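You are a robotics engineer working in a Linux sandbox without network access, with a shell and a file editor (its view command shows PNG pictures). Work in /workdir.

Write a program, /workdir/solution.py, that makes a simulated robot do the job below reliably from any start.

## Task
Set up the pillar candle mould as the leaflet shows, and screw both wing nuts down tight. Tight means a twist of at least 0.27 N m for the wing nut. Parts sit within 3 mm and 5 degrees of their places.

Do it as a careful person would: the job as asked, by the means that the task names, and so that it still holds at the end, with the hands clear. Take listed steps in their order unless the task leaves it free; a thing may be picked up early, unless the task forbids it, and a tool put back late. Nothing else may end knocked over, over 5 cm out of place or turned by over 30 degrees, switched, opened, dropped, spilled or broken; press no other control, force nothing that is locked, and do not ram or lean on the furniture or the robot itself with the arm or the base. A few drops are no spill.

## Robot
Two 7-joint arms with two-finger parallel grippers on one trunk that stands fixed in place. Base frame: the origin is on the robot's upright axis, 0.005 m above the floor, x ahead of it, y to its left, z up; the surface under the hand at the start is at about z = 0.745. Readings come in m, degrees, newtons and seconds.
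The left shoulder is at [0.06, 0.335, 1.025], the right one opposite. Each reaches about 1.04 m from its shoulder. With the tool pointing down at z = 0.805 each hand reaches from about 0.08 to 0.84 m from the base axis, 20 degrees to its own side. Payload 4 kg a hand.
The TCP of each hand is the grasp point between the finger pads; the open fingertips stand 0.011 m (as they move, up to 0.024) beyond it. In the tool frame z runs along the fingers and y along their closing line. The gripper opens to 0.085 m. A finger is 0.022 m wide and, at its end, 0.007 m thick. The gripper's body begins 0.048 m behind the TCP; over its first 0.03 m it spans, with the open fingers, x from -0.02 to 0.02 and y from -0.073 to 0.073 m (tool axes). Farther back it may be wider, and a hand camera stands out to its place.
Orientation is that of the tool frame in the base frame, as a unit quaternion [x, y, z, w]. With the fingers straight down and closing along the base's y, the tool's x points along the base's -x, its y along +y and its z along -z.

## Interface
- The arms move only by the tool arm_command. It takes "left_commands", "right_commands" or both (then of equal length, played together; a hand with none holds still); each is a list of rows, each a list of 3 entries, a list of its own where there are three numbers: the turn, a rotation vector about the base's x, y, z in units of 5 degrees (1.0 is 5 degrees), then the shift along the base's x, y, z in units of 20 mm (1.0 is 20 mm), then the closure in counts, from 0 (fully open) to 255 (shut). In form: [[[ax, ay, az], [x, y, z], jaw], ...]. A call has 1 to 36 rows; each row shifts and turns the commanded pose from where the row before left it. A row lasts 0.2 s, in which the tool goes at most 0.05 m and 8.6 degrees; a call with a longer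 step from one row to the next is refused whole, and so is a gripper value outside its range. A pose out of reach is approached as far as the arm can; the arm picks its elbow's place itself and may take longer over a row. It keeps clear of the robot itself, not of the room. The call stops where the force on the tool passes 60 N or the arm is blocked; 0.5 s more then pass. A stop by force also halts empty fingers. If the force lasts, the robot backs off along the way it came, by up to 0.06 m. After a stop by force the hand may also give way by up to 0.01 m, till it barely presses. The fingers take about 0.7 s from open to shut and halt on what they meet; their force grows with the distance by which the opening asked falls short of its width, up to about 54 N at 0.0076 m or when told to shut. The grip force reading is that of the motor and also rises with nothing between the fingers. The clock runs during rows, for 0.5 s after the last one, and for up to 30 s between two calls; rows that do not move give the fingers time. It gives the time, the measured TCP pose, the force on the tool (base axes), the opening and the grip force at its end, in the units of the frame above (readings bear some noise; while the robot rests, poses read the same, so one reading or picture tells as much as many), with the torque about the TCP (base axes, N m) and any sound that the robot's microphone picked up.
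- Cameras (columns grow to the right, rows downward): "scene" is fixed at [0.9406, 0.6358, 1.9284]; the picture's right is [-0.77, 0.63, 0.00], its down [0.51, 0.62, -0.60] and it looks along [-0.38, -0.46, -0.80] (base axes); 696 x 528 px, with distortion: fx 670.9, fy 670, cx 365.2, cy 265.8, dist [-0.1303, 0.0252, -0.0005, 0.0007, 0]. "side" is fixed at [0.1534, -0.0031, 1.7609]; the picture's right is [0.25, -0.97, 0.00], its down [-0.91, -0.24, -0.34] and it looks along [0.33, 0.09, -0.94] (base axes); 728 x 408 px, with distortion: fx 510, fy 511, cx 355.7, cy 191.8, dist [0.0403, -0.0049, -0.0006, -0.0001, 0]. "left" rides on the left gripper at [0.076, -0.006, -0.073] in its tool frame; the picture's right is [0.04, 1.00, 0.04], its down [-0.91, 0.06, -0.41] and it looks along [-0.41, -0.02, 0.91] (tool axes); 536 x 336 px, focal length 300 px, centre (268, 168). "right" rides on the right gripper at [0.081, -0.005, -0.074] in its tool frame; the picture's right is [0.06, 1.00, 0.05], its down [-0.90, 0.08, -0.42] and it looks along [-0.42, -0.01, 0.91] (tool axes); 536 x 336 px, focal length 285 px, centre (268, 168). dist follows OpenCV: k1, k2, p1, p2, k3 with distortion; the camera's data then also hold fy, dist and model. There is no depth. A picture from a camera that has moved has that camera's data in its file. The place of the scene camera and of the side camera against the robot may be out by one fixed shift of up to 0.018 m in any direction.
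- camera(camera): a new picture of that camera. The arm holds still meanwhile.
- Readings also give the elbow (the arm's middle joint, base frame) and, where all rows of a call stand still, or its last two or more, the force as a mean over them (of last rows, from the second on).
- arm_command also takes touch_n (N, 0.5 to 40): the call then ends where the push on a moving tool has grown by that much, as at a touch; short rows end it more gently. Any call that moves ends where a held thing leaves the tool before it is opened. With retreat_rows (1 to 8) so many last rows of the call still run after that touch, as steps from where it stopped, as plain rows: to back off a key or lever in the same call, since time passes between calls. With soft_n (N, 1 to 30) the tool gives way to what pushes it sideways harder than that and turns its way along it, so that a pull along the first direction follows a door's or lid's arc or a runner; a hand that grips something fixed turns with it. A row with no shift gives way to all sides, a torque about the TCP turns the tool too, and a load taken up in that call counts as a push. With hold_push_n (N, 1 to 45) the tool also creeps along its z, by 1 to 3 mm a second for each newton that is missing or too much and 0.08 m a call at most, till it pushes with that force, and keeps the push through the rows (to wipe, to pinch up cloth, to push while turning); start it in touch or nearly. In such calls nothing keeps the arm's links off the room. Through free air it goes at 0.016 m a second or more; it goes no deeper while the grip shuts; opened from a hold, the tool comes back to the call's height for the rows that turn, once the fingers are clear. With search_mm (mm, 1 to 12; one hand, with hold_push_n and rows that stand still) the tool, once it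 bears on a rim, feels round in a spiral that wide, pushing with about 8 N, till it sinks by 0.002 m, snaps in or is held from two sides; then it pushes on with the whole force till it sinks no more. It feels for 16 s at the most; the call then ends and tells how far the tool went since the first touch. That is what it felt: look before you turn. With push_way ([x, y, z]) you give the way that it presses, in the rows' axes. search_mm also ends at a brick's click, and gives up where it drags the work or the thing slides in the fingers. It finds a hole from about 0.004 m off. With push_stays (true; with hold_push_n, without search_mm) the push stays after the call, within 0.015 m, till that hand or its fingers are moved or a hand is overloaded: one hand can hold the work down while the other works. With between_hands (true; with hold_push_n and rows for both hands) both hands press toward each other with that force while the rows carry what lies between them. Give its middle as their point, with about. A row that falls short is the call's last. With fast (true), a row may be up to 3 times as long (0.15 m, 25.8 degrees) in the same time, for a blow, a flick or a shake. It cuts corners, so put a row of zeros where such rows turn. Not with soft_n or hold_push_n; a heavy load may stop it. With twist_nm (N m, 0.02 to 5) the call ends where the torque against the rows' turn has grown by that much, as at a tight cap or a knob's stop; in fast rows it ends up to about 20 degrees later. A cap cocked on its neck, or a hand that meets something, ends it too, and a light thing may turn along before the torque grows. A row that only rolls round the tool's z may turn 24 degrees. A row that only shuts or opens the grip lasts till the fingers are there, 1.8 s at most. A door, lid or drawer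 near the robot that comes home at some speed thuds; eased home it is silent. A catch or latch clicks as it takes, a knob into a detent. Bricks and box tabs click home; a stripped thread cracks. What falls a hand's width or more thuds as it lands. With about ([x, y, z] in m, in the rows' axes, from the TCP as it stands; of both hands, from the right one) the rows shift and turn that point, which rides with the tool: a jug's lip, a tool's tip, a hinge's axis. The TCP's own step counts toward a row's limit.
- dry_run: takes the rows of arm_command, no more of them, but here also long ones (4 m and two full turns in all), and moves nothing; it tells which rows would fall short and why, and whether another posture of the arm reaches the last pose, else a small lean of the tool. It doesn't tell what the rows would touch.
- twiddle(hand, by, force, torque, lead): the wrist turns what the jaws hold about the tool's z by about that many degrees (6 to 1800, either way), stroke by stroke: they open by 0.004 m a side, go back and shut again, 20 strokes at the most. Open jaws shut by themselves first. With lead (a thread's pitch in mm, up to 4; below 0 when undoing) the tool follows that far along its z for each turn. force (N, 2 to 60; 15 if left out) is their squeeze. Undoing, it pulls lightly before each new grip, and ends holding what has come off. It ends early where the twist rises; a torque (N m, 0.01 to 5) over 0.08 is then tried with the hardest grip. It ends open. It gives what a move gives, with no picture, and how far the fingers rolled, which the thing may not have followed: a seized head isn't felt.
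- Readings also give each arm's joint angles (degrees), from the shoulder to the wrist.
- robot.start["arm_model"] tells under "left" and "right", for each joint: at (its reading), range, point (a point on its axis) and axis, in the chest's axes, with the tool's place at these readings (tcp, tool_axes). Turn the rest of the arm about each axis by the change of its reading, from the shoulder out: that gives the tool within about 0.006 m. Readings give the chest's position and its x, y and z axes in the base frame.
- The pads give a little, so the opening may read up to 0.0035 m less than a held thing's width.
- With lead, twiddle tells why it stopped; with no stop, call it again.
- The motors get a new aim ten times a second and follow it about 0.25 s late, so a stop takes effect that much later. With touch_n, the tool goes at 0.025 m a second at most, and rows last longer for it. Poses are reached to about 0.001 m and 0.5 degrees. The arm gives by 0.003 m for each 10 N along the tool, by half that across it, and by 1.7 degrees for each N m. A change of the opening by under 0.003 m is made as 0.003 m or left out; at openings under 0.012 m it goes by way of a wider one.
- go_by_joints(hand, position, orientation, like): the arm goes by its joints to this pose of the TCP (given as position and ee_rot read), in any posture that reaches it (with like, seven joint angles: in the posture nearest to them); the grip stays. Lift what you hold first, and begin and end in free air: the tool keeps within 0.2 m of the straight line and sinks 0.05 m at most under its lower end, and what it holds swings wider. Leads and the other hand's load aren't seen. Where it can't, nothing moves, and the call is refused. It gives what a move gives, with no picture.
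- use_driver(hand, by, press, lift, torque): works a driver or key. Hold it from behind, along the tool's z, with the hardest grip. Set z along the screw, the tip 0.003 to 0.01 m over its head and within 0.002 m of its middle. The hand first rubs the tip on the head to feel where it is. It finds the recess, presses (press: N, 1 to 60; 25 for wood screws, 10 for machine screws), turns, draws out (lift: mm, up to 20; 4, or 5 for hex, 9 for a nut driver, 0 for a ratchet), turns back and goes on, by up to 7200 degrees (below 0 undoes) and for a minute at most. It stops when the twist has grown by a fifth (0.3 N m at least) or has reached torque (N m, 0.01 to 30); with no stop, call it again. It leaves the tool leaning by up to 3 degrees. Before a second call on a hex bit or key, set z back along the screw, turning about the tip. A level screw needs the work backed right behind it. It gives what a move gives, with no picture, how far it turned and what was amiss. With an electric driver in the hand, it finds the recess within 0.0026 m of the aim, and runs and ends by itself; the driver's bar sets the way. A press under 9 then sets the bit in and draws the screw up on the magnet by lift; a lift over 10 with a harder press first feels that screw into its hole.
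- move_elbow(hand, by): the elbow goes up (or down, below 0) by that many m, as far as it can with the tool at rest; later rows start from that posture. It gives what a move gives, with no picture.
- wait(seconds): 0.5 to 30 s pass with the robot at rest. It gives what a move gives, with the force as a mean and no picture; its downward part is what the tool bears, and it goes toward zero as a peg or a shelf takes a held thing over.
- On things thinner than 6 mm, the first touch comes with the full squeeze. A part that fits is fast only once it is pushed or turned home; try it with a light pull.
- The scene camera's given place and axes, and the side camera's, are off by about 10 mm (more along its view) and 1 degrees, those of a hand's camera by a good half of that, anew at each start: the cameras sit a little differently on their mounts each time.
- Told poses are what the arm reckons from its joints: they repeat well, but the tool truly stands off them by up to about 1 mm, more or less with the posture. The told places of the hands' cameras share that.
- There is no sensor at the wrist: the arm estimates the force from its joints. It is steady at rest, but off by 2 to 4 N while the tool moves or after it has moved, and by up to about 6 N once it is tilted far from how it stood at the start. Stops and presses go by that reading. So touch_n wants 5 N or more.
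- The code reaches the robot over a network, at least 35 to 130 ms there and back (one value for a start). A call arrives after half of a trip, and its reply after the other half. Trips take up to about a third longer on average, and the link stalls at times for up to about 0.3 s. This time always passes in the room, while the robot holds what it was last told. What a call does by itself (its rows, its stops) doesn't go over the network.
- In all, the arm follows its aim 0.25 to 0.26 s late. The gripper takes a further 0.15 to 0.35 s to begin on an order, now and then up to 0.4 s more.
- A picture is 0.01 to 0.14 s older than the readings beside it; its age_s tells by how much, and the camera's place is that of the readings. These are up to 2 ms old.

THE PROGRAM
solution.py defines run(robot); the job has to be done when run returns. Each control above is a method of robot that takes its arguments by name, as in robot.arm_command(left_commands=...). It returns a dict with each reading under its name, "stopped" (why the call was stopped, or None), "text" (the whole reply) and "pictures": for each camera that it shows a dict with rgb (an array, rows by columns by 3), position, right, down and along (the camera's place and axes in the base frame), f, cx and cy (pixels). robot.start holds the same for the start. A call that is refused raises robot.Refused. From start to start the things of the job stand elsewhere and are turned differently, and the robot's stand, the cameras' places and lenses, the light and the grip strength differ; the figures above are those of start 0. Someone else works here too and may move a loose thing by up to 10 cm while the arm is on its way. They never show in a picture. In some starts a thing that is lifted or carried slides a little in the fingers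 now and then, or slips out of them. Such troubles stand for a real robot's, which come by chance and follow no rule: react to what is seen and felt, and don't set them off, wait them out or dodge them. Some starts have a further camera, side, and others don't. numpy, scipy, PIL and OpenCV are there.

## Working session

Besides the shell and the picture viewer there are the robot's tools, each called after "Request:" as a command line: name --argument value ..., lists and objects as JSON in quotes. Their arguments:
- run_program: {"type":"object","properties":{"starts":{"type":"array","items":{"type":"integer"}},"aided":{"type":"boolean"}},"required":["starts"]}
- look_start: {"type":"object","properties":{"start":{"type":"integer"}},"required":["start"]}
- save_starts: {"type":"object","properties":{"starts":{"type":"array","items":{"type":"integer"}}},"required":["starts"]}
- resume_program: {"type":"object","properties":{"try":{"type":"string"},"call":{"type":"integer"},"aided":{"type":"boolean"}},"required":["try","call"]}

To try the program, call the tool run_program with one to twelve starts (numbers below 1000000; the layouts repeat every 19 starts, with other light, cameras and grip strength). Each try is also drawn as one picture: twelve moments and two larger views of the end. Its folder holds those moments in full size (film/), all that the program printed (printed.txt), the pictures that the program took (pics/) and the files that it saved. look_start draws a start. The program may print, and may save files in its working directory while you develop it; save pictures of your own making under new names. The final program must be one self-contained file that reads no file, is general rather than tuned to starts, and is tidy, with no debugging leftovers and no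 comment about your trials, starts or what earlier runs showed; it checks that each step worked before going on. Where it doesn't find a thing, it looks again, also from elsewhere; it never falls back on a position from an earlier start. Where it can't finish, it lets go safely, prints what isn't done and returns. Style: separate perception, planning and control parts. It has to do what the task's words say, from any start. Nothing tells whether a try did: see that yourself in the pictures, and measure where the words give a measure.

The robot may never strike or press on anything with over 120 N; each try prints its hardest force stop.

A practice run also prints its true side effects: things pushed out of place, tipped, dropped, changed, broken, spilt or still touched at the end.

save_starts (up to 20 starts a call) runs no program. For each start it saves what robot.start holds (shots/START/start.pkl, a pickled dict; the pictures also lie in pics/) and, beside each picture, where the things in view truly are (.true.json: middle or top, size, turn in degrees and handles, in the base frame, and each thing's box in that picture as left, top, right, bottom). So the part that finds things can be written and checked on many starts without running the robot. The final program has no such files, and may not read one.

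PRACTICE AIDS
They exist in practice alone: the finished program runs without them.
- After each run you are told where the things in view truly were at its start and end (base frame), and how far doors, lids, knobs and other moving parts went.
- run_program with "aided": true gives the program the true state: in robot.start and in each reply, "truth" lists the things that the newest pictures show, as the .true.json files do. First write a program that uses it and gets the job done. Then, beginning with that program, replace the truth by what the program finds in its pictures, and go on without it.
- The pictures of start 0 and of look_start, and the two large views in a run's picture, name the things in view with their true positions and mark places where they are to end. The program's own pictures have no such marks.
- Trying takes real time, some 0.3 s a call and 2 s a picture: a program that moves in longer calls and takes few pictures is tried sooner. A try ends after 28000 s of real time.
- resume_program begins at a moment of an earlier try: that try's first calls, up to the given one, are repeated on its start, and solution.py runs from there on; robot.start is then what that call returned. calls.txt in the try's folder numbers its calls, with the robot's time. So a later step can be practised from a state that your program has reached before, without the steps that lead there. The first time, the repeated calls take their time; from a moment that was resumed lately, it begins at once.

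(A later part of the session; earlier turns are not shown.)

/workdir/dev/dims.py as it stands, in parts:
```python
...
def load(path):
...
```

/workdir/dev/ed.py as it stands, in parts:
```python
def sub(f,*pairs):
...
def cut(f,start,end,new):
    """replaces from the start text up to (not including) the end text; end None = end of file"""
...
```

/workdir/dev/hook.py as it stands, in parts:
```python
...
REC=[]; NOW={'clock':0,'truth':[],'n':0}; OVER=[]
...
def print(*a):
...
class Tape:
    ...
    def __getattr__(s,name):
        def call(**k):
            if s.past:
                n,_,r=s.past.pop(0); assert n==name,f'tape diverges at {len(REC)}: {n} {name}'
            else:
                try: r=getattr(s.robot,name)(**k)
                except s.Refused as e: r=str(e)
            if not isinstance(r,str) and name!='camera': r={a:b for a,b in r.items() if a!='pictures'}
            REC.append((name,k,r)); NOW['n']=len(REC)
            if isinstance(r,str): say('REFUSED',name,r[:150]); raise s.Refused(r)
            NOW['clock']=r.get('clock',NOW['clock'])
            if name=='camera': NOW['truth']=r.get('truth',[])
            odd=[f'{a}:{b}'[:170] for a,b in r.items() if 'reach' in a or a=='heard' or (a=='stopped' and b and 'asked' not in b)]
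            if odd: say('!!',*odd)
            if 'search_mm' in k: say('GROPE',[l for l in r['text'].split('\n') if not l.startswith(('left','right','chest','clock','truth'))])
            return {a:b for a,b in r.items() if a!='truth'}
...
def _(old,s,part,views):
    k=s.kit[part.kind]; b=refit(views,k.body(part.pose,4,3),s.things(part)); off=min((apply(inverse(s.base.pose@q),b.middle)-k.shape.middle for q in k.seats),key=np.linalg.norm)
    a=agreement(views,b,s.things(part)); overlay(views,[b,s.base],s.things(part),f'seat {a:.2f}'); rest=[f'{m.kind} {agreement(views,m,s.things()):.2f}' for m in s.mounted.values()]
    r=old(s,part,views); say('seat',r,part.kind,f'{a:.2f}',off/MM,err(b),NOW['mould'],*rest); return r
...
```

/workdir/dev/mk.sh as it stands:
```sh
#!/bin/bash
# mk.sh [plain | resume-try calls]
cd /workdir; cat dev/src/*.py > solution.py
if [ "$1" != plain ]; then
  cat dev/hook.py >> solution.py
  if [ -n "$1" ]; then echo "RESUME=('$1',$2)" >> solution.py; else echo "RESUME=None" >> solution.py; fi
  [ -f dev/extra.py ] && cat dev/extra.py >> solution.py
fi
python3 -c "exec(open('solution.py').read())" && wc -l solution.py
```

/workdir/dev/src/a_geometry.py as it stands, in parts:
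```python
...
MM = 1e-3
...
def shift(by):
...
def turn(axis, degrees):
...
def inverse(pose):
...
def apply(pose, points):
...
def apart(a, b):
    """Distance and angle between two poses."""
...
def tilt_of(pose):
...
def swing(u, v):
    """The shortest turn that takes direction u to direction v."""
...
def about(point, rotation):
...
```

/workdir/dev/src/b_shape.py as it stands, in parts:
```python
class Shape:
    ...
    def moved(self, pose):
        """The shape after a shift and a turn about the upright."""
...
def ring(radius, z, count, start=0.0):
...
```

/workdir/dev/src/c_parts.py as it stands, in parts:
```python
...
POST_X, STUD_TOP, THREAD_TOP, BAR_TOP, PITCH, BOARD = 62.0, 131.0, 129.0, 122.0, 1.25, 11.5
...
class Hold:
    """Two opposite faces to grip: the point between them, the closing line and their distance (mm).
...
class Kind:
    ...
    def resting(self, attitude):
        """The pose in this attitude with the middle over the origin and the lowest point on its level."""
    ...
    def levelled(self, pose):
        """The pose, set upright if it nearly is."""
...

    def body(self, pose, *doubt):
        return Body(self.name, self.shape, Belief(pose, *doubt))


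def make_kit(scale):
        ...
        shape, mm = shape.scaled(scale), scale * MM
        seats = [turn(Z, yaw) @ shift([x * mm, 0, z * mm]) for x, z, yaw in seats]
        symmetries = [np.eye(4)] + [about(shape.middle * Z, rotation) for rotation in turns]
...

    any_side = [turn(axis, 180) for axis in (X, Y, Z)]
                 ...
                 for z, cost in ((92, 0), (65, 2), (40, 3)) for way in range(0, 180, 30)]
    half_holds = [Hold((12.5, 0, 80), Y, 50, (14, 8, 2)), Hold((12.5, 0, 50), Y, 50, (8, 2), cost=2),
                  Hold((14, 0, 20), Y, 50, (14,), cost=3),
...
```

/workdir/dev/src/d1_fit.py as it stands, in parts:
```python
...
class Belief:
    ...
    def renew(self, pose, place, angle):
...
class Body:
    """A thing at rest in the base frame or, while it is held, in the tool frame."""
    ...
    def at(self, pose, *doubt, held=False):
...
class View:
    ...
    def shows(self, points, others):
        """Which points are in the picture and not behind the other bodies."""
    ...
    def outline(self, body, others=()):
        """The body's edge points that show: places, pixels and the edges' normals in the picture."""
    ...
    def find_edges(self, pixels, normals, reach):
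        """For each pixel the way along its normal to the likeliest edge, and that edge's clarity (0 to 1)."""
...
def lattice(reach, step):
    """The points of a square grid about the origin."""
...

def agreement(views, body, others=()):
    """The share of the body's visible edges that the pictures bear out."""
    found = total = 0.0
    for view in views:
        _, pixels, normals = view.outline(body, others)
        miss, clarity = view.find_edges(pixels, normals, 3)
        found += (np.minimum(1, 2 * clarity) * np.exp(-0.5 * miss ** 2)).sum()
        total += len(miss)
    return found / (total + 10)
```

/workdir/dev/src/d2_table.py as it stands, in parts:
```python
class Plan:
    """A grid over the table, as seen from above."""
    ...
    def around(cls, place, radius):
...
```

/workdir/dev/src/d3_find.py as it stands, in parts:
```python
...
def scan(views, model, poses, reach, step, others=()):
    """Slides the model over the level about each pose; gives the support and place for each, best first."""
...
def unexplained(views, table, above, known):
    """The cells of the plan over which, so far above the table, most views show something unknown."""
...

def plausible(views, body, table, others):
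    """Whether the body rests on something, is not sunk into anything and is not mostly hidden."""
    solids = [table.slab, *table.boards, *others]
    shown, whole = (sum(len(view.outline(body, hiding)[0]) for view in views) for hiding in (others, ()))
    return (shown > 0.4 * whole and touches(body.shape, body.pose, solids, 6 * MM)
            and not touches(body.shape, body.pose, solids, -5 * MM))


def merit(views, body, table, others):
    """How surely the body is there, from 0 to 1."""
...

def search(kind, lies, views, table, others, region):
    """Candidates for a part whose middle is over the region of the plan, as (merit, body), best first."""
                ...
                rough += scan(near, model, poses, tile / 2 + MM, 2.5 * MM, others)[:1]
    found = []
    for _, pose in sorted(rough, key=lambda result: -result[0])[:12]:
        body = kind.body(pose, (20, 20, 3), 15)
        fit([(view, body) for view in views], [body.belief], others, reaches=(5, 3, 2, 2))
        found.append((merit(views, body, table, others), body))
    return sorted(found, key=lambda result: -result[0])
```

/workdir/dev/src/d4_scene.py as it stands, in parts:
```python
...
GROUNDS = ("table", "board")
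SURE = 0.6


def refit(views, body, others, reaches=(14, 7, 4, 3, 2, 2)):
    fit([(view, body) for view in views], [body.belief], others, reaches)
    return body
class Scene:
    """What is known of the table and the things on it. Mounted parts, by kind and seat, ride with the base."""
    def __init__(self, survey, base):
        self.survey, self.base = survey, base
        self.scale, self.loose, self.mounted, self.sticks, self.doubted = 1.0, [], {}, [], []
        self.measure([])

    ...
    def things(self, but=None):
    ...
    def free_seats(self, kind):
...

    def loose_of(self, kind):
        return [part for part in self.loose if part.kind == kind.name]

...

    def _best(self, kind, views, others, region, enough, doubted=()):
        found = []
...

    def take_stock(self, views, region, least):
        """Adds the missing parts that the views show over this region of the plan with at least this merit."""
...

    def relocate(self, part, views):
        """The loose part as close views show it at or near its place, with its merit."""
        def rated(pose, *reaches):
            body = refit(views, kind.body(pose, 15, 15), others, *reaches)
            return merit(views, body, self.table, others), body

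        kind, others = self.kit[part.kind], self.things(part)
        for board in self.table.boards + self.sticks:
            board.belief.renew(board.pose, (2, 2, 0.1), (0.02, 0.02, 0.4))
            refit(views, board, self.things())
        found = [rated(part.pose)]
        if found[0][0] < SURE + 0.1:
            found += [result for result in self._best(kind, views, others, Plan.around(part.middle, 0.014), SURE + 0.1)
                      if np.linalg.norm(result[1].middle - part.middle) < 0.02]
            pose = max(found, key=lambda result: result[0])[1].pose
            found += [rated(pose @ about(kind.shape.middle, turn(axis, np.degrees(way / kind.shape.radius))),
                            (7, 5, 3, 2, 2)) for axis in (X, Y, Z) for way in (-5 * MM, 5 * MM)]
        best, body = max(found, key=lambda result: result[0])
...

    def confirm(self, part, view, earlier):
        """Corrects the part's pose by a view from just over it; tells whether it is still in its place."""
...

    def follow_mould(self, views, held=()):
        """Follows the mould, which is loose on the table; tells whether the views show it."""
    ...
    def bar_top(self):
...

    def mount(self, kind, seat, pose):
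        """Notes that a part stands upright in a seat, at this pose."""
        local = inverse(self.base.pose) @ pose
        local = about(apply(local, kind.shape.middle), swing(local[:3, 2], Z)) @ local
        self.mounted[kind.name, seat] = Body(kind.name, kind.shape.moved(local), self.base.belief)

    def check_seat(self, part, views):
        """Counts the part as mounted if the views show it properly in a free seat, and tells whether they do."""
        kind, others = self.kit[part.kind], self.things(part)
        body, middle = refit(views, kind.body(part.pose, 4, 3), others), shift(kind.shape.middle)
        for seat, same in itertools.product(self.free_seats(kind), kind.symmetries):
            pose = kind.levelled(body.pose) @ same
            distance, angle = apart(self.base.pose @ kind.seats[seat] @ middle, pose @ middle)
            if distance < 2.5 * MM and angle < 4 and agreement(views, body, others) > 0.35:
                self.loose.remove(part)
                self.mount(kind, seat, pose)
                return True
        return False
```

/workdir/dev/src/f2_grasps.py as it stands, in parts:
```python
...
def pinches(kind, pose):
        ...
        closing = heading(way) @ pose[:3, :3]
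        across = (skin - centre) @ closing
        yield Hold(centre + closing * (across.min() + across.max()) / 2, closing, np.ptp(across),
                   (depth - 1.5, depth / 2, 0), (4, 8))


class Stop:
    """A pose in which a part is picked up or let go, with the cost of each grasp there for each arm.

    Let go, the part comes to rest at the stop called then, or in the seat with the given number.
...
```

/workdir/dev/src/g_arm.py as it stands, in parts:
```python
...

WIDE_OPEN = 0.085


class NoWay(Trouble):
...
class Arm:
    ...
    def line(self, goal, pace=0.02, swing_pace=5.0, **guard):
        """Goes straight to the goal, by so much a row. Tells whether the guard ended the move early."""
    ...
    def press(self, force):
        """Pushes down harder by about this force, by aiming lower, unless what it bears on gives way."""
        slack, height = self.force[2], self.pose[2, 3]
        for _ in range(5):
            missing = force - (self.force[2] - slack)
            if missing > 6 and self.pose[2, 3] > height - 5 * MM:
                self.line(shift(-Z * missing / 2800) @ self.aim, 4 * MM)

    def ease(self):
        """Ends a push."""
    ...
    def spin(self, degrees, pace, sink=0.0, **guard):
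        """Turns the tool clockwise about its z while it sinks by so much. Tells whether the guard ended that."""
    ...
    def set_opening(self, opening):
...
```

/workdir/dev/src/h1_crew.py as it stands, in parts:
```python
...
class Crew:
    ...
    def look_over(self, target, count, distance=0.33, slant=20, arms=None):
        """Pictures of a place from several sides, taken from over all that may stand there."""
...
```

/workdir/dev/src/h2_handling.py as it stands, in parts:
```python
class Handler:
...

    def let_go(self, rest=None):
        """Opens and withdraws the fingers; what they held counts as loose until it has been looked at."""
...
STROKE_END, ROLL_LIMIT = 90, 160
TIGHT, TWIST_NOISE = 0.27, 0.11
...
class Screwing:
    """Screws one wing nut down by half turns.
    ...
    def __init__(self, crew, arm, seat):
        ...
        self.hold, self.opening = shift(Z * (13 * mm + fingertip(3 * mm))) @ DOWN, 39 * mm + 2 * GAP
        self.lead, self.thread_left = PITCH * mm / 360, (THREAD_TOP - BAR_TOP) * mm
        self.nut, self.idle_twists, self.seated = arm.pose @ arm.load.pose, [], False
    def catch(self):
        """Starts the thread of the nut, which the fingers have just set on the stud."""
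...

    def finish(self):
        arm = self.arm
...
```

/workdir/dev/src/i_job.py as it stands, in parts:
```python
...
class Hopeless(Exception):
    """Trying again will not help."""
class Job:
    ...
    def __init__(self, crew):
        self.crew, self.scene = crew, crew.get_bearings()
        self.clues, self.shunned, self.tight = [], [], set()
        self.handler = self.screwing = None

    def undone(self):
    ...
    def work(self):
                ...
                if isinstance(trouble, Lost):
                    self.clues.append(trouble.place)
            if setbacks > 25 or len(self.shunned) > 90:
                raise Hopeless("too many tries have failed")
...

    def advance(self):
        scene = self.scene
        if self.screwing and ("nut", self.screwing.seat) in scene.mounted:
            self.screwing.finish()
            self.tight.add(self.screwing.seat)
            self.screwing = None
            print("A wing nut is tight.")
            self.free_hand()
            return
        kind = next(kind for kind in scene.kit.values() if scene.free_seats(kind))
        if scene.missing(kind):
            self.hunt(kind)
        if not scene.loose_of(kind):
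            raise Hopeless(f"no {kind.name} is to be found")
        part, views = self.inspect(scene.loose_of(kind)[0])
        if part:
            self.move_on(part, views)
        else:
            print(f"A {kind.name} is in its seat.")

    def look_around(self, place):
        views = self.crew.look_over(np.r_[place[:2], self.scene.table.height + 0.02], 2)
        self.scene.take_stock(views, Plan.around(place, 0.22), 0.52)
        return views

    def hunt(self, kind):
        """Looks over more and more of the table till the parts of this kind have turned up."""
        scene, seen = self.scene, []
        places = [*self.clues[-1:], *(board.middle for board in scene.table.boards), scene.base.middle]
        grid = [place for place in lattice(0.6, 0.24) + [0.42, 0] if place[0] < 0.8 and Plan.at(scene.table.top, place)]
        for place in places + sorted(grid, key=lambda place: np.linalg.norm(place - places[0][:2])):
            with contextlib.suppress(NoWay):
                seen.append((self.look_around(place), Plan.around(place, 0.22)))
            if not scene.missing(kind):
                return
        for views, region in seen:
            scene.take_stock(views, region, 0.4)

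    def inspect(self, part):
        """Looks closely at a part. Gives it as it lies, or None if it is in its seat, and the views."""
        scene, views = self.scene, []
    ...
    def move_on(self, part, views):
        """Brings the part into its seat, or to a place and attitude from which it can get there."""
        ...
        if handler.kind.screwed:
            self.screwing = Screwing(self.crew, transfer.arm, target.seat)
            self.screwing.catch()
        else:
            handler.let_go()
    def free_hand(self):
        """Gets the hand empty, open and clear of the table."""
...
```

```bash
cd /workdir/dev && cat > /tmp/e.py <<'EOF'
from ed import *
sub('c_', 'Hold((12.5, 0, 80), Y, 50, (14, 8, 2)), Hold((12.5, 0, 50), Y, 50, (8, 2), cost=2),',
    'Hold((14, 0, 80), Y, 50, (14, 8, 2), (2.5,)), Hold((14, 0, 50), Y, 50, (8, 2), cost=2),')
sub('f2', '''        yield Hold(centre + closing * (across.min() + across.max()) / 2, closing, np.ptp(across),
                   (depth - 1.5, depth / 2, 0), (4, 8))''',
'''        if np.ptp(across) < 65:
            yield Hold(centre + closing * (across.min() + across.max()) / 2, closing, np.ptp(across),
                       (depth - 1.5, depth / 2, 0), (4, 8))''')
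cut('d1','def agreement(',None,'''def agreement(views, body, others=()):
    """The share of the body's visible edges that the pictures bear out; those in a rare direction weigh more."""
    found = total = 0.0
    for view in views:
        _, pixels, normals = view.outline(body, others)
        miss, clarity = view.find_edges(pixels, normals, 3)
        spread = normals.T @ normals / (len(miss) + 1) + 0.03 * np.eye(2)
        weights = (normals @ np.linalg.inv(spread) * normals).sum(axis=1) / 1.9
        found += weights @ (np.minimum(1, 2 * clarity) * np.exp(-0.5 * miss ** 2))
        total += weights.sum()
    return found / (total + 10)


''')
sub('d3','''def plausible(views, body, table, others):''','''def unhidden(views, body, others):
    """The share of the body's edges that the other bodies leave in sight."""
    shown, whole = (sum(len(view.outline(body, hiding)[0]) for view in views) for hiding in (others, ()))
    return shown / (whole + 10)


def plausible(views, body, table, others):''','''    shown, whole = (sum(len(view.outline(body, hiding)[0]) for view in views) for hiding in (others, ()))
    return (shown > 0.4 * whole and touches''','''    return (unhidden(views, body, others) > 0.35 and touches''')
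cut('d4','    def _best(','    def take_stock(','''    def _rated(self, kind, pose, views, others, reaches=(7, 5, 3, 2, 2)):
        body = refit(views, kind.body(pose, 15, 15), others, reaches)
        return merit(views, body, self.table, others), body

    def _candidates(self, kind, views, others, region):
        """Lists of rated bodies: lying in each of the usual ways, and then fallen into or onto a free seat."""
        for lie in kind.lies:
            yield search(kind, lie, views, self.table, others, region)
        for seat in (self.base.pose @ kind.seats[seat] for seat in self.free_seats(kind)):
            if Plan.at(region, seat[:3, 3]):
                yield [self._rated(kind, seat @ shift(share * kind.entry) @ turn(Z, yaw), views, others)
                       for share in (0, 0.4, 0.8) for yaw in range(0, 180 if kind.screwed else 1, 20)]

    def _best(self, kind, views, others, region, enough, doubted=()):
        found = []
        for candidates in self._candidates(kind, views, others, region):
            found += [(value - sum(0.1 for place in doubted if np.linalg.norm(place - body.middle) < 0.03), body)
                      for value, body in candidates]
            found.sort(key=lambda result: -result[0])
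            if found and found[0][0] > enough:
                break
        return found

''')
cut('d4','    def relocate(','    def confirm(','''    def relocate(self, part, views):
        """The loose part as close views show it at or near its place, with its merit."""
        kind, others, radius = self.kit[part.kind], self.things(part), part.shape.radius
        for board in self.table.boards + self.sticks:
            board.belief.renew(board.pose, (2, 2, 0.1), (0.02, 0.02, 0.4))
            refit(views, board, self.things())
        found = [self._rated(kind, part.pose, views, others, FROM_AFAR)]
        if found[0][0] < SURE + 0.1:
            near = self._best(kind, views, others, Plan.around(part.middle, 0.7 * radius), SURE + 0.1)
            found += [result for result in near if np.linalg.norm(result[1].middle - part.middle) < radius]
            pose = max(found, key=lambda result: result[0])[1].pose
            found += [self._rated(kind, pose @ about(kind.shape.middle, turn(axis, np.degrees(way / radius))),
                                  views, others) for axis in (X, Y, Z) for way in (-5 * MM, 5 * MM)]
        best, body = max(found, key=lambda result: result[0])
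        return best, kind.body(kind.levelled(body.pose))

''')
sub('d4','''SURE = 0.6


def refit(views, body, others, reaches=(14, 7, 4, 3, 2, 2)):''','''SURE = 0.6
FROM_AFAR = (14, 7, 4, 3, 2, 2)


def refit(views, body, others, reaches=FROM_AFAR):''')
cut('d3','def search(','    found = []\n    for _, pose in sorted(rough','''def search(kind, lie, views, table, others, region):
    """Candidates for a part that lies this way with its middle over the region of the plan, as (merit, body)."""
    tile, model, rest, rough = 0.04, kind.body(None), kind.resting(lie), []
    above = apply(rest, kind.shape.middle)[2] + BOARD * MM / 2
    places = Plan.places(np.argwhere(region & unexplained(views, table, above, others)))
    radius = np.linalg.norm(apply(rest, kind.shape.skin)[:, :2], axis=1).max()
    period = min([apart(same, np.eye(4))[1] for same in kind.symmetries[1:]
                  if tilt_of(rest @ same @ inverse(rest)) < 1], default=360)
    for place in np.unique(np.round(places / tile), axis=0) * tile:
        middle = np.r_[place, table.height + above]
        near = sorted((view for view in views if view.shows(middle + ring(tile / 2, 0, 4), [view.fingers]).all()),
                      key=lambda view: np.linalg.norm(view.pose[:3, 3] - middle))[:2]
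        for ground in {table.ground(middle + corner) for corner in ring(tile * 0.7, 0, 8)} if near else ():
            poses = [shift([*place, ground]) @ turn(Z, yaw) @ rest
                     for yaw in np.arange(0, period, np.degrees(6 * MM / radius))]
            rough += scan(near, model, poses, tile / 2 + MM, 2.5 * MM, others)[:1]
''')
sub('d3','''        found.append((merit(views, body, table, others), body))
    return sorted(found, key=lambda result: -result[0])''','''        found.append((merit(views, body, table, others), body))
    return found''')
sub('g_','''        """Pushes down harder by about this force, by aiming lower, unless what it bears on gives way."""
        slack, height = self.force[2], self.pose[2, 3]
        for _ in range(5):
            missing = force - (self.force[2] - slack)
            if missing > 6 and self.pose[2, 3] > height - 5 * MM:
                self.line(shift(-Z * missing / 2800) @ self.aim, 4 * MM)''','''        """Pushes straight down harder by about this force, by aiming lower, unless what it bears on gives way."""
        slack, height = self.force, self.pose[2, 3]
        for _ in range(5):
            excess = self.force - slack - Z * force
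            if np.linalg.norm(excess) > 6.5 and self.pose[2, 3] > height - 5 * MM:
                self.line(shift(excess / STIFFNESS) @ self.aim, 4 * MM)''','''WIDE_OPEN = 0.085
''','''WIDE_OPEN = 0.085
STIFFNESS = np.array([5000, 5000, 2800])
''')
EOF
python3 /tmp/e.py 2>&1 || PYTHONPATH=. python3 /tmp/e.py; cd ..; dev/mk.sh; cat dev/src/f1_ways.py dev/src/e_kinematics.py; sed -n 1,47p dev/src/d1_fit.py
```

```text
Traceback (most recent call last):
  File "/tmp/e.py", line 1, in <module>
    from ed import *
ModuleNotFoundError: No module named 'ed'
2305 solution.py
DOWN = turn(Y, 180)


def hand_is_clear(tool, width, bodies, margin, load=None):
    return not (touches(fingers(width), tool, bodies, margin) or touches(PALM, tool, bodies, margin + 3 * MM)
                or (load and touches(load.shape, tool @ load.pose, bodies, margin)))


def between(start, end, share):
    """A pose on the straight way from start to end."""
    return start @ nudge(twist_of(inverse(start) @ end) * share)


def line_is_clear(start, end, width, bodies, margin, load=None):
    count = int(apart(start, end)[0] / 0.015) + 1
    return all(hand_is_clear(between(start, end, (i + 1) / count), width, bodies, margin, load) for i in range(count))


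def within_reach(kinematics, tool):
    """The pose, leant toward the shoulder as little as the arm needs to reach it; None if no lean will do."""
    axis = unit(np.cross(tool[:3, 3] - kinematics.shoulder, Z))
    leant = [about(tool[:3, 3], turn(axis, angle)) @ tool for angle in (0, 2, 5, 9, 15, 24)]
    reached = np.isfinite(kinematics.solve(leant)[1])
    return leant[reached.argmax()] if reached.any() else None


def find_route(arm, goal, bodies):
    """The lowest clear way to the goal: straight up to one pose, by the joints to another, straight down."""
    kinematics = arm.kinematics
    posture = kinematics.solve([goal], arm.joints)[0][0]
    for level in np.arange(min(arm.aim[2, 3], goal[2, 3]), 1.25, 0.02):
        first, last = (pose if pose[2, 3] >= level else within_reach(kinematics, shift(Z * (level - pose[2, 3])) @ pose)
                       for pose in (arm.aim, goal))
        if first is None or last is None:
            break
        begin = arm.joints if first is arm.aim else kinematics.solve([first], arm.joints, stride=5)[0][0]
        end = posture if last is goal else kinematics.solve([last], posture, stride=5)[0][0]
        way = np.linspace(begin, end, int(abs(end - begin).max() / 2.5) + 3)
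        if all(hand_is_clear(kinematics.forward(joints), arm.width, bodies, 12 * MM, arm.load) for joints in way):
            if last is goal or line_is_clear(goal, last, arm.width, bodies, 0.5 * MM, arm.load):
                return first, last, end
    return None


@lru_cache(maxsize=None)
def viewing_attitudes():
    leans = [np.eye(4)] + [turn(heading(way), lean) for lean in (20, 40) for way in range(0, 360, 45)]
    return np.array([lean @ turn(Z, roll) @ DOWN for lean in leans for roll in range(0, 360, 30)])


def viewpoints(arm, target, distance, slant, bodies, earlier=(), asides=(-0.4, 0, 0.4), marks=None):
    """Clear tool poses, best first, from which the camera sees the target at about this distance and slant.

    They differ from the earlier views. The asides tell how far off the picture's middle the target may
    lie, and the marks are points that should not be hidden.
    """
    mount, tools, costs = arm.mount.pose, [], []
    for aside, stretch in itertools.product(asides, (1, 1.3, 1.7)):
        tool = viewing_attitudes().copy()
        ray = tool[:, :3, :3] @ mount[:3, :3] @ unit(np.array([aside, -0.1, 1]))
        tool[:, :3, 3] = target - ray * distance * stretch - tool[:, :3, :3] @ mount[:3, 3]
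        cost = ((np.degrees(np.arccos(-ray[:, 2])) - slant) / 15) ** 2 + 5 * (stretch - 1) + abs(aside) / 4
        for view in earlier:
            parallax = np.degrees(np.arccos(np.clip(ray @ unit(target - view.pose[:3, 3]), -1, 1)))
            cost += 8 * np.clip(1 - parallax / 50, 0, 1) ** 2
        tools.append(tool)
        costs.append(cost)
    tools, costs = np.concatenate(tools), np.concatenate(costs)
    costs += arm.kinematics.solve(tools, arm.joints, stride=60)[1]
    marks = target[None] if marks is None else marks
    queue = sorted((cost, False, i) for i, cost in enumerate(costs) if np.isfinite(cost))
    while queue:
        cost, checked, i = heapq.heappop(queue)
        if checked:
            yield tools[i]
        elif hand_is_clear(tools[i], arm.width, bodies, 16 * MM, arm.load):
            eye, hidden = (tools[i] @ mount)[:3, 3], np.zeros(len(marks), bool)
            for body in bodies:
                local = inverse(body.pose)
                if body.shape.distance(apply(local, marks), MM) > -MM / 2:
                    hidden |= body.shape.hides(apply(local, eye), apply(local, marks), -2 * MM)
            heapq.heappush(queue, (cost + 8 * hidden.mean(), True, i))


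# ======================================================================
# Planning: postures, ways, views and grasps
# ======================================================================

class Kinematics:
    """Closed-form kinematics of one arm, with the elbow up."""

    TWISTS = np.arange(-105.0, 106.0, 15.0)

    def __init__(self, model, chest):
        points = np.array(model["point"] + [model["tcp"]])
        axes = unit(np.array(model["axis"]))
        tool = np.array(model["tool_axes"]).T
        for i, at in enumerate(model["at"]):
            back = turn(axes[i], -at)[:3, :3]
            points[i + 1:] = (points[i + 1:] - points[i]) @ back.T + points[i]
            axes[i + 1:] = axes[i + 1:] @ back.T
            tool = back @ tool
        self.signs = np.sign(axes.sum(axis=1))
        self.tool = np.round(tool)
        self.shoulder = np.r_[points[0, :2], points[1, 2]] + chest
        self.outward = np.sign(self.shoulder[1])
        self.offsets = points[2, 1] - points[0, 1], points[5, 1] - points[2, 1]
        self.upper, self.fore, self.hand = np.diff(points[[1, 3, 5, 7], 2])
        self.limits = np.array(model["range"]) + [3, -3]
        self.limits[3, 0], self.limits[6] = 8, (-155, 155)
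        self.elbow_room = 0.055

    def forward(self, joints):
        a = np.asarray(joints) * self.signs
        return (shift(self.shoulder) @ turn(Z, a[0]) @ turn(Y, a[1]) @ shift(Y * self.offsets[0]) @ turn(Z, a[2])
                @ shift(Y * self.offsets[1] + Z * self.upper) @ turn(Y, a[3]) @ shift(Z * self.fore)
                @ turn(Z, a[4]) @ turn(Y, a[5]) @ turn(Z, a[6]) @ pose_of(self.tool, Z * self.hand))

    def roll_of(self, tool):
        """How far a tool that points down is turned clockwise from the middle of its range."""
        out = (tool[:3, 3] - self.shoulder) * [1, 1, 0]
        return np.degrees(np.arctan2(-out @ tool[:3, 1], out @ tool[:3, 0]))

    def postures(self, tools):
        """Joints and discomfort (infinite out of reach) for each tool pose and each twist of the upper arm."""
        tools = np.asarray(tools)
        a, b = self.offsets
        wrist = (tools[:, :3, 3] - tools[:, :3, 2] * self.hand - self.shoulder)[:, None]
        t3 = np.broadcast_to(np.radians(self.TWISTS) * self.signs[2], (len(tools), len(self.TWISTS)))
        s3, c3 = np.sin(t3), np.cos(t3)
        rest = (wrist ** 2).sum(-1) - a * a - b * b - self.upper ** 2 - self.fore ** 2 - 2 * a * b * c3
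        cos_part, sin_part = 2 * self.upper * self.fore, 2 * a * self.fore * s3
        with np.errstate(invalid="ignore"):
            t4 = np.arctan2(sin_part, cos_part) + np.arccos(rest / np.hypot(cos_part, sin_part))
            out = self.fore * np.sin(t4)
            vx, vy, vz = out * c3 - b * s3, a + out * s3 + b * c3, self.upper + self.fore * np.cos(t4)
            t2 = np.arccos(wrist[..., 2] / np.hypot(vx, vz)) - np.arctan2(vx, vz)
            t1 = np.arctan2(wrist[..., 1], wrist[..., 0]) - np.arctan2(vy, vx * np.cos(t2) + vz * np.sin(t2))
            upper = self._turns(2, t1) @ self._turns(1, t2) @ self._turns(2, t3)
            m = np.swapaxes(upper @ self._turns(1, t4), -1, -2) @ (tools[:, None, :3, :3] @ self.tool.T)
            flip = np.where(abs(np.arctan2(m[..., 1, 2], m[..., 0, 2])) > 2, -1, 1)
            t5 = np.arctan2(flip * m[..., 1, 2], flip * m[..., 0, 2])
            t6 = flip * np.arccos(np.clip(m[..., 2, 2], -1, 1))
            t7 = np.arctan2(flip * m[..., 2, 1], -flip * m[..., 2, 0])
            joints = np.degrees(np.stack([t1, t2, t3, t4, t5, t6, t7], -1)) * self.signs
            return joints, self._discomfort(joints, upper[..., 2] * self.upper, wrist)

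    def _discomfort(self, joints, elbow, wrist):
        margins = np.minimum(joints - self.limits[:, 0], self.limits[:, 1] - joints)
        side = unit(np.cross(Z, wrist))
        swivel = np.degrees(np.arctan2((elbow * side).sum(-1), (elbow * np.cross(unit(wrist), side)).sum(-1)))
        discomfort = (((swivel * self.outward - 10) / 45) ** 2 + (joints[..., 6] / 200) ** 2
                      + 2 * (np.clip(1 - margins / 20, 0, 1) ** 2).sum(-1))
        elbow_out = elbow[..., 1] * self.outward
        from_parked_hand = np.hypot(wrist[..., 0] - 0.19, wrist[..., 1] + 2 * self.shoulder[1])
        possible = ((margins.min(-1) > 0) & (elbow_out < self.elbow_room) & (elbow[..., 2] > 0)
                    & (from_parked_hand > 0.19)
                    & (wrist[..., 0] > 0.05) & (abs(swivel) < 70) & (abs(joints[..., 0]) < 110))
        return np.where(possible, discomfort, np.inf)

    @staticmethod
    def _turns(axis, angles):
        i, j = (axis + 1) % 3, (axis + 2) % 3
        m = np.zeros(angles.shape + (3, 3))
        m[..., axis, axis] = 1
        m[..., i, i] = m[..., j, j] = np.cos(angles)
        m[..., j, i] = np.sin(angles)
        m[..., i, j] = -m[..., j, i]
        return m

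    def solve(self, tools, near=None, stride=120.0):
        """The best posture for each tool pose and its cost, which counts the joints' way from near."""
        joints, cost = self.postures(tools)
        if near is not None:
            cost = cost + np.nan_to_num(abs(joints - near)).max(axis=-1) / stride
        best = np.arange(len(joints)), cost.argmin(axis=1)
        return joints[best], cost[best]


# ======================================================================
# Perception: shapes are fitted to the edges in the hand cameras' pictures
# ======================================================================

HALO = {"fingers": 0.7, "board": -1.5, "sticks": -0.5}


class Belief:
    """A pose that pictures may correct, with the doubt about it (mm, degrees) in the axes that it is given in."""

    def __init__(self, pose, place=50.0, angle=50.0):
        self.renew(pose, place, angle)

    def renew(self, pose, place, angle):
        self.pose = self.prior = pose
        self.place, self.angle = place, angle

    def doubt(self):
        return np.r_[np.broadcast_to(self.place, 3) * MM, np.radians(np.broadcast_to(self.angle, 3))]

    def drift(self):
        return np.r_[self.pose[:3, 3] - self.prior[:3, 3], twist_of(self.pose @ inverse(self.prior))[3:]]

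    def correct(self, twist):
        self.pose = about(self.pose[:3, 3], nudge(twist)) @ self.pose


@dataclass(eq=False)
class Body:
    """A thing at rest in the base frame or, while it is held, in the tool frame."""
    kind: str
    shape: Shape
    belief: Belief
    held: bool = False

    @property
    def pose(self):
        return self.belief.pose

    @property
    def middle(self):
        return apply(self.pose, self.shape.middle)

    def at(self, pose, *doubt, held=False):
        return Body(self.kind, self.shape, Belief(pose, *doubt), held)
```

```bash
cd /workdir/dev && cat > /tmp/e.py <<'EOF'
from ed import *
sub('c_','''    def body(self, pose, *doubt):''','''    def sits(self, offset):
        """Whether a part with this pose against its seat is properly in it; a nut may be anywhere on its thread."""
        way = apply(offset, self.shape.middle) - self.shape.middle
        if self.screwed:
            return np.linalg.norm(way * [1, 1, 0.25]) < 2.5 * MM and tilt_of(offset) < 4
        return np.linalg.norm(way) < 2.5 * MM and apart(offset, np.eye(4))[1] < 4

    def body(self, pose, *doubt):''')
sub('d4','''        self.scale, self.loose, self.mounted, self.sticks, self.doubted = 1.0, [], {}, [], []
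''','''        self.scale, self.loose, self.sticks, self.doubted = 1.0, [], [], []
        self.mounted, self.on_base = {}, {}
''','''    def loose_of(self, kind):''','''    def next_kind(self):
        return next(kind for kind in self.kit.values() if self.free_seats(kind))

    def loose_of(self, kind):''')
cut('d4','    def mount(',None,'''    def mount(self, kind, seat, pose):
        """Notes that a part stands upright in a seat, at this pose."""
        local = inverse(self.base.pose) @ pose
        local = self.on_base[kind.name, seat] = about(apply(local, kind.shape.middle), swing(local[:3, 2], Z)) @ local
        self.mounted[kind.name, seat] = Body(kind.name, kind.shape.moved(local), self.base.belief)

    def check_seat(self, part, views):
        """Counts the part as mounted if the views show it properly in a free seat, and tells whether they do."""
        kind, others = self.kit[part.kind], self.things(part)
        body = refit(views, kind.body(part.pose, 4, 3), others)
        for seat, same in itertools.product(self.free_seats(kind), kind.symmetries):
            pose = kind.levelled(body.pose) @ same
            if kind.sits(inverse(self.base.pose @ kind.seats[seat]) @ pose) and agreement(views, body, others) > 0.48:
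                self.loose.remove(part)
                self.mount(kind, seat, pose)
                return True
        return False

    def review(self, views):
        """Strikes out the mounted parts that ought to show in the views but don't."""
        for key, part in list(self.mounted.items()):
            if unhidden(views, part, self.things()) > 0.4 and agreement(views, part, self.things()) < 0.35:
                del self.mounted[key]


''')
sub('h2','''    def let_go(self, rest=None):''','''    def start_thread(self):
        """Turns the nut, which the fingers have just set on its stud, into the thread and opens them."""
        arm, seat = self.arm, self.target.seat
        held, arm.load = arm.load.pose, None
        self.scene.mount(self.kind, seat, arm.pose @ held)
        arm.ease()
        arm.spin(STROKE_END - arm.roll, 15, hold_push_n=5)
        arm.aim = arm.pose
        self.scene.mount(self.kind, seat, arm.pose @ held)
        arm.set_opening(self.grasp.opening)

    def let_go(self, rest=None):''')
cut('h2','        self.lead, self.thread_left =','    def finish(self):','''        self.nut, self.lead = self.scene.base.pose @ self.scene.on_base["nut", seat], PITCH * mm / 360
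        self.thread_left = min((THREAD_TOP - BAR_TOP) * mm, self.nut[2, 3] - self.scene.bar_top())
        self.idle_twists, self.seated = [TWIST_NOISE], False

''')
cut('i_','    def advance(self):','    def inspect(','''    def advance(self):
        scene = self.scene
        for seat in {seat for name, seat in scene.mounted if name == "nut"} - self.tight:
            Screwing(self.crew, self.handler.arm, seat).finish()
            self.tight.add(seat)
            print("A wing nut is tight.")
            self.free_hand()
            return
        if scene.missing(scene.next_kind()):
            self.hunt()
        kind = scene.next_kind()
        if not scene.loose_of(kind):
            raise Hopeless(f"no {kind.name} is to be found")
        part, views = self.inspect(scene.loose_of(kind)[0])
        if part:
            self.move_on(part, views)
        else:
            print(f"A {kind.name} is in its seat.")

    def look_around(self, place):
        scene = self.scene
        views = self.crew.look_over(np.r_[place[:2], scene.table.height + 0.02], 2)
        if np.linalg.norm(place[:2] - scene.base.middle[:2]) < 0.02 and scene.follow_mould(views):
            scene.review(views)
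        scene.take_stock(views, Plan.around(place, 0.22), 0.52)
        return views

    def hunt(self):
        """Looks over more and more of the table till the parts that are due have turned up."""
        def way_to(place):
            return np.linalg.norm(place[:2] - self.clue[:2])

        scene, seen = self.scene, []
        likely = [scene.base.middle, *(board.middle for board in scene.table.boards)]
        grid = [place for place in lattice(0.6, 0.24) + [0.42, 0] if place[0] < 0.8 and Plan.at(scene.table.top, place)]
        places = [self.clue, *sorted(likely, key=way_to), *sorted(grid, key=way_to)]
        for place in [likely[0]] * bool(way_to(likely[0]) < 0.15) + places:
            with contextlib.suppress(NoWay):
                seen.append((self.look_around(place), Plan.around(place, 0.22)))
            if not scene.missing(scene.next_kind()):
                return
        for views, region in seen:
            scene.take_stock(views, region, 0.4)

''')
sub('i_','''        self.clues, self.shunned, self.tight = [], [], set()
        self.handler = self.screwing = None
''','''        self.clue, self.shunned, self.tight, self.handler = self.scene.base.middle, [], set(), None
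''','self.clues.append(trouble.place)','self.clue = trouble.place','setbacks > 25 or len(self.shunned) > 90','setbacks > 20 or len(self.shunned) > 50',
'''            self.screwing = Screwing(self.crew, transfer.arm, target.seat)
            self.screwing.catch()
''','''            handler.start_thread()
''')
sub('hook.py',"        def call(**k):\n","        def call(**k):\n            if len(REC)>1300: raise RuntimeError('too many calls')\n")
EOF
PYTHONPATH=. python3 /tmp/e.py; cd ..; dev/mk.sh
cat > /tmp/p1.py <<'EOF'
_old=Scene.check_seat
def _cs(s,part,views):
    r=_old(s,part,views); out=[]
    if r:
      for k in s.kit.values():
        if s.free_seats(k):
            c=[s._rated(k,s.base.pose@k.seats[q]@shift(sh*k.entry)@turn(Z,y),views,s.things()) for q in s.free_seats(k) for sh in (0,.4,.8) for y in range(0,180 if k.screwed else 1,20)]
            m,b=max(c,key=lambda r:r[0]); out.append(f'{k.name} {m:.2f}/{agreement(views,b,s.things()):.2f}')
      builtins.print('after',part.kind,*out,'| mounted',*[f'{m.kind} {unhidden(views,m,s.things()):.2f}/{agreement(views,m,s.things()):.2f}' for m in s.mounted.values()])
    return r
Scene.check_seat=_cs
EOF
export OMP_NUM_THREADS=1 OPENBLAS_NUM_THREADS=1; for r in 025_start22 025_start32; do python3 dev/smoke.py $r /tmp/p1.py 2>&1 | tail; grep "seat\|reloc\|stock" /tmp/ov/log.txt | cut -c1-130; done
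```

```text
2326 solution.py
after pin half 0.16/0.22 band 0.09/0.25 bar 0.15/0.20 nut 0.16/0.20 | mounted pin 0.62/0.81
after half half 0.12/0.17 band 0.12/0.17 bar 0.08/0.10 nut 0.19/0.28 | mounted pin 0.31/0.73 half 0.89/0.71
after half band 0.11/0.11 bar 0.14/0.17 nut 0.29/0.38 | mounted pin 0.22/0.69 half 0.33/0.73 half 0.81/0.71
after band bar 0.16/0.20 nut 0.13/0.18 | mounted pin 0.36/0.73 half 0.43/0.76 half 0.47/0.77 band 0.31/0.71
after bar nut 0.21/0.25 | mounted pin 0.00/0.00 half 0.35/0.64 half 0.36/0.67 band 0.26/0.73 bar 0.93/0.75
end 344 tape diverges at 344: camera arm_command
#50 85s stock ['band [416.9 -279.7] t3', 'bar [579. -396.2] t17', 'half [501. 104.3] t0', 'half [533.1 187.9] t0', 'pin [659.7 141
#56 120s relocate pin 0.87 2 moved [0.2 -0.3 1.2] err [0.9 -0.6 1.2] t0/0
#56 120s plan left w3.8 lean 0>0 seat 0 to [544.3 -131.5 765.] t0 0s
#83 163s seat True pin 0.85 [-0.1 0.2 0.6] err [0.3 -0.6 1.6] t0/0 mould True 0.78 [0.2 -0.1 0.1] 0.2 err [0.5 -0.5 0.1]
A pin is in its seat.
#91 172s relocate half 0.81 2 moved [0.3 -0.2 -0.9] err [0.3 -0.9 1.1] t0/0
#91 172s plan right w47.3 lean 0>0 seat 1 to [544.4 -131.9 769.] t0 0s
#119 219s seat True half 0.72 [-0.2 -0.1 0.3] err [-0.1 0.1 -0.] t0/0 mould True 0.74 [-0.3 -0.3 -0.1] 0.0 err [0.1 -0.2 -0.4] pin
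A half is in its seat.
#129 234s relocate half 0.61 2 moved [0.1 0.4 -1.1] err [0.1 0.3 1.] t0/0
#129 234s plan right w47.3 lean 0>0 seat 0 to [544.2 -130.9 768.5] t0 0s
#155 282s seat True half 0.74 [-0.3 0.1 0.1] err [-0.2 0.6 0.] t0/0 mould True 0.73 [-0.1 0. -0.1] 0.1 err [-0.2 -0.1 -0.2] pin 0.
A half is in its seat.
#163 293s relocate band 0.68 2 moved [-0.3 1.7 0.3] err [-0.4 0. -0.4] t0/0
#163 293s plan right w54.1 lean 0>0 seat 0 to [543.8 -131.1 811.1] t0 1s
#189 336s seat True band 0.73 [0.2 0.2 -0.4] err [-0.1 -0. -0.2] t1/0 mould True 0.71 [-0.2 -0.4 -0.5] -0.1 err [-0. -0.3 -0.5] pi
A band is in its seat.
#197 346s relocate bar 0.86 2 moved [-0.1 0.6 0.5] err [-0.2 -0.6 -0.2] t0/0
#197 346s plan right w18.9 lean 0>0 seat 0 to [544. -131.3 862.9] t0 0s
#221 378s seat True bar 0.77 [0.2 -0.3 -0.4] err [0.2 -0.4 -0.7] t1/0 mould True 0.69 [-0.3 0.1 -0.5] -0.0 err [-0.2 -0.6 -0.5] pi
A bar is in its seat.
#227 385s relocate nut 0.71 2 moved [-0.6 0.8 -0.3] err [0.2 0.5 0.4] t114/114
#227 385s plan right w36.9 lean 39>49 seat None to [500.3 -382.1 772.5] t26 3s
#252 431s relocate nut 0.72 2 moved [3.8 6.3 -0.7] err [-0.2 0.3 -0.4] t0/0
#252 431s plan right w36.9 lean 0>0 seat 0 to [561.8 -75.8 879.] t0 0s
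end 59 tape diverges at 59: arm_command go_by_joints
#52 85s stock ['band [391.6 -379.4] t0', 'bar [587.5 -368.] t0', 'half [391.5 106.7] t0', 'half [482.8 238.9] t0', 'pin [530.2 96.
#58 109s relocate pin 0.87 2 moved [-0.9 -0.5 0.2] err [-0.6 0.6 0.7] t0/0
#58 109s plan right w3.8 lean 0>0 seat 0 to [524.5 -128.8 766.3] t0 0s
```

```bash
cd /workdir; export OMP_NUM_THREADS=1 OPENBLAS_NUM_THREADS=1; cat > /tmp/p2.py <<'EOF'
_mk=make_kit
def make_kit(s):
    k=_mk(s); k['half'].holds[0]=Hold((12.5, 0, 80), Y, 50, (14, 8, 2)); return k
EOF
python3 dev/smoke.py 025_start30 /tmp/p2.py 2>&1 | tail -3; tail -9 /tmp/ov/log.txt | cut -c1-150;  for s in 21 25 28; do python3 dev/smoke.py 025_start$s 2>&1 | tail -1; grep "plan" /tmp/ov/log.txt | cut -c1-130; done
```

```text
end 191 tape diverges at 191: go_by_joints arm_command
#167 292s confirm True 0.85 [-0.2 -0.4 -0.4] err [-1.2 -1.2 -0.7] t0/0
#170 296s pick w55.7 [0.4 -0.4 -0.1]
#175 305s load band 0.80 [0.1 -0. 0.1] [0. 0. -0.1] err [-0.6 -1.2 -1.3] t0/0
#175 305s mould True 0.74 [0. -0.1 -0.4] 0.0 err [-0.4 -0.3 -1.]
#177 310s feel True [-0.3 -0.6 3.9] f [-0.8 -0.8 1.3]
#190 328s seat False band 0.58 [0.6 0.5 -7.5] err [-0.1 0.4 -6.6] t5/0 mould True 0.61 [-0.5 0.5 1.1] -0.4 err [-1. -0.4 0.1] pin 0.82 half 0.74 half 
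#190 328s relocate band 0.75 2 moved [-1. 0.5 3.2] err [-0.6 -0.3 2.9] t0/0
#190 328s plan right w55.8 lean 0>0 seat 0 to [443. -151.4 811.1] t0 1s
#191 330s pick w85.1 [-10.3 32.2 -72.1]
end 134 tape diverges at 134: go_by_joints arm_command
#58 115s plan left w3.9 lean 0>0 seat 0 to [550.8 135.8 756.4] t0 0s
#90 159s plan left w48.2 lean 0>0 seat 1 to [550.8 135.7 760.1] t0 0s
#124 208s plan left w48.2 lean 0>0 seat 0 to [550.8 135.5 760.] t0 0s
end 55 tape diverges at 55: go_by_joints arm_command
end 125 tape diverges at 125: go_by_joints arm_command
#56 113s plan left w3.7 lean 0>0 seat 0 to [577.3 152.4 755.8] t0 0s
#91 160s plan left w46.1 lean 0>0 seat 1 to [577.1 151.9 759.3] t0 0s
#123 204s plan left w46.1 lean 0>0 seat 0 to [577.8 151.7 759.5] t0 0s
```

```bash
cd /workdir/dev && cat > /tmp/e.py <<'EOF'
from ed import *
sub('d4','''        body = refit(views, kind.body(part.pose, 4, 3), others)
''','''        body = max((refit(views, kind.body(part.pose, 4, 3), others, FROM_AFAR[skip:]) for skip in range(3)),
                   key=lambda fitted: agreement(views, fitted, others))
''')
sub('hook.py',"b=refit(views,k.body(part.pose,4,3),s.things(part));","b=max((refit(views,k.body(part.pose,4,3),s.things(part),FROM_AFAR[i:]) for i in range(3)),key=lambda b:agreement(views,b,s.things(part)));")
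EOF
PYTHONPATH=. python3 /tmp/e.py; cd ..; dev/mk.sh; export OMP_NUM_THREADS=1 OPENBLAS_NUM_THREADS=1; python3 dev/smoke.py 025_start30 /tmp/p2.py 2>&1 | tail -3; tail -3 /tmp/ov/log.txt | cut -c1-150
cat >> /tmp/p2.py <<'EOF'
_cs=Scene.check_seat; _rl=Scene.relocate
Scene.check_seat=lambda s,p,v: False if NOW['n']==190 else _cs(s,p,v)
Scene.relocate=lambda s,p,v: (.29,p) if NOW['n']==190 else _rl(s,p,v)
EOF
python3 dev/smoke.py 025_start30 /tmp/p2.py 2>&1 | tail -3; tail -7 /tmp/ov/log.txt | cut -c1-150
```

```text
2327 solution.py
end 190 tape diverges at 190: arm_command go_by_joints
#177 310s feel True [-0.3 -0.6 3.9] f [-0.8 -0.8 1.3]
#190 328s seat True band 0.80 [-0.3 0.6 1.6] err [-0.6 -0.3 2.4] t1/0 mould True 0.61 [-0.5 0.5 1.1] -0.4 err [-1. -0.4 0.1] pin 0.81 half 0.74 half 0
A band is in its seat.
#206 Setback: the bar is no longer where it was.
end 218 tape diverges at 218: camera arm_command
#201 345s plan right w19.5 lean 5>0 seat 0 to [443.3 -151.4 864.5] t0 0s
#206 354s confirm False 0.05 [0. 0. 0.] err [29.6 7.4 1.] t5/26
#206 354s pick w29.6 [0.2 0.1 -19.1]
Setback: the bar is no longer where it was.
#215 366s relocate bar 0.64 2 moved [-30.5 -7.2 1.9] err [-0.9 0.2 2.9] t15/26
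#215 366s plan right w19.5 lean 15>0 seat 0 to [443.3 -151.4 864.5] t0 0s
#218 373s pick w29.6 [4.8 -0.2 -21.]
```

```bash
cd /workdir/dev && cat > /tmp/e.py <<'EOF'
from ed import *
sub('d4','''            found += [self._rated(kind, pose @ about(kind.shape.middle, turn(axis, np.degrees(way / radius))),
                                  views, others) for axis in (X, Y, Z) for way in (-5 * MM, 5 * MM)]
''','''            for axis, way in itertools.product((X, Y, Z), (-4 * MM, 4 * MM)):
                lever = np.linalg.norm(np.cross(kind.shape.skin - kind.shape.middle, axis), axis=1).max()
                rocked = pose @ about(kind.shape.middle, turn(axis, np.degrees(way / lever)))
                found.append(self._rated(kind, rocked, views, others))
''')
EOF
PYTHONPATH=. python3 /tmp/e.py; cd ..; dev/mk.sh; export OMP_NUM_THREADS=1 OPENBLAS_NUM_THREADS=1; python3 dev/smoke.py 025_start30 /tmp/p2.py 2>&1 | tail -3; tail -4 /tmp/ov/log.txt | cut -c1-150
```

```text
2329 solution.py
#206 Setback: the bar is no longer where it was.
#215 Setback: there is no way to grip the bar.
end 216 tape diverges at 216: go_by_joints arm_command
#206 354s pick w29.6 [0.2 0.1 -19.1]
Setback: the bar is no longer where it was.
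#215 366s relocate bar 0.84 2 moved [-31. -7.4 -1.6] err [-1.3 -0. -0.5] t26/26
Setback: there is no way to grip the bar.
```

```bash
cd /workdir/dev && cat > /tmp/e.py <<'EOF'
from ed import *
cut('f2','        across = (skin - centre) @ closing','\n\nclass Stop','''        across, length = (skin - centre) @ closing, np.ptp(skin @ np.cross(pose[2, :3], closing))
        if np.ptp(across) < 65:
            yield Hold(centre + closing * (across.min() + across.max()) / 2, closing, np.ptp(across),
                       (depth - 1.5, depth / 2, 0), (4, 8, *np.arange(20, length / 4, 12)))
''')
EOF
PYTHONPATH=. python3 /tmp/e.py; cd ..; dev/mk.sh; export OMP_NUM_THREADS=1 OPENBLAS_NUM_THREADS=1; python3 dev/smoke.py 025_start30 /tmp/p2.py 2>&1 | tail -3; tail -3 /tmp/ov/log.txt | cut -c1-150; cat /tmp/t6.py
```

```text
2329 solution.py
#206 Setback: the bar is no longer where it was.
end 218 tape diverges at 218: camera arm_command
#215 366s relocate bar 0.84 2 moved [-31. -7.4 -1.6] err [-1.3 -0. -0.5] t26/26
#215 366s plan right rough w45.8 lean 1>1 seat None to [731.5 -483.5 759.3] t26 1s
#218 373s pick w29.6 [62.4 3.7 -29.6]
exec(open('/workdir/dev/load.py').read())
def main():
  for s in map(int,sys.argv[1:]):
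    D=dataset(s); sc=pickle.load(open(f'/tmp/scene{s}.pkl','rb')); sc.kit=make_kit(sc.scale)
    arms=[NS(side=h,kinematics=Kinematics(D.start['arm_model'][h],np.array(D.start['chest position']))) for h in('right','left')]
    pass
    sc.table.left_end=Plan.places(np.median([np.flatnonzero(row)[-1] for row in sc.table.top[:300] if row.any()]))[1]
    arms[0].kinematics.elbow_room=0.2; arms[1].kinematics.elbow_room=np.clip(sc.table.left_end-0.05-0.335,0.055,0.2)
    txt=f'{s} {sc.table.left_end:.2f}'
    for K in sc.kit.values():
        for p in sc.loose_of(K):
            p.belief.pose=K.levelled(p.pose); txt+=f' | {K.name}'+(f' r{np.degrees(np.arcsin(p.pose[2,0])):.0f}' if K.screwed else '')
            for n in range(4):
                t0=time.time(); T=Planner(sc,p,arms,[]).plan(); dt=time.time()-t0
                if T is None: txt+=f' NONE {dt:.0f}s'; break
                G=T.target.grasps; i=np.flatnonzero((G.tools==T.grasp.tool).all(axis=(1,2)))[0]; txt+=' PINCH'*G.rough
                txt+=f" {T.arm.side[0].upper()}{G.costs[i]:.1f}:{180-tilt_of(p.pose@T.grasp.tool):.0f}>{180-tilt_of(T.target.pose@T.grasp.tool):.0f}"+(f"(t{tilt_of(T.target.pose):.0f} d{np.linalg.norm(T.target.pose[:3,3]-p.middle)/MM:.0f} {dt:.0f}s)" if T.target.seat is None else '')
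                if T.target.seat is not None:
                    sc.loose.remove(p); sc.mounted[K.name,T.target.seat]=Body(K.name,K.shape.moved(K.seats[T.target.seat]),sc.base.belief); break
                p.belief.pose=T.target.then.pose
    print(txt.replace('0.0:0>0',''),flush=True)
if os.environ.get('P'):
    import cProfile,pstats; cProfile.run('main()','/tmp/prof'); pstats.Stats('/tmp/prof').sort_stats('tottime').print_stats(14)
else: main()
```

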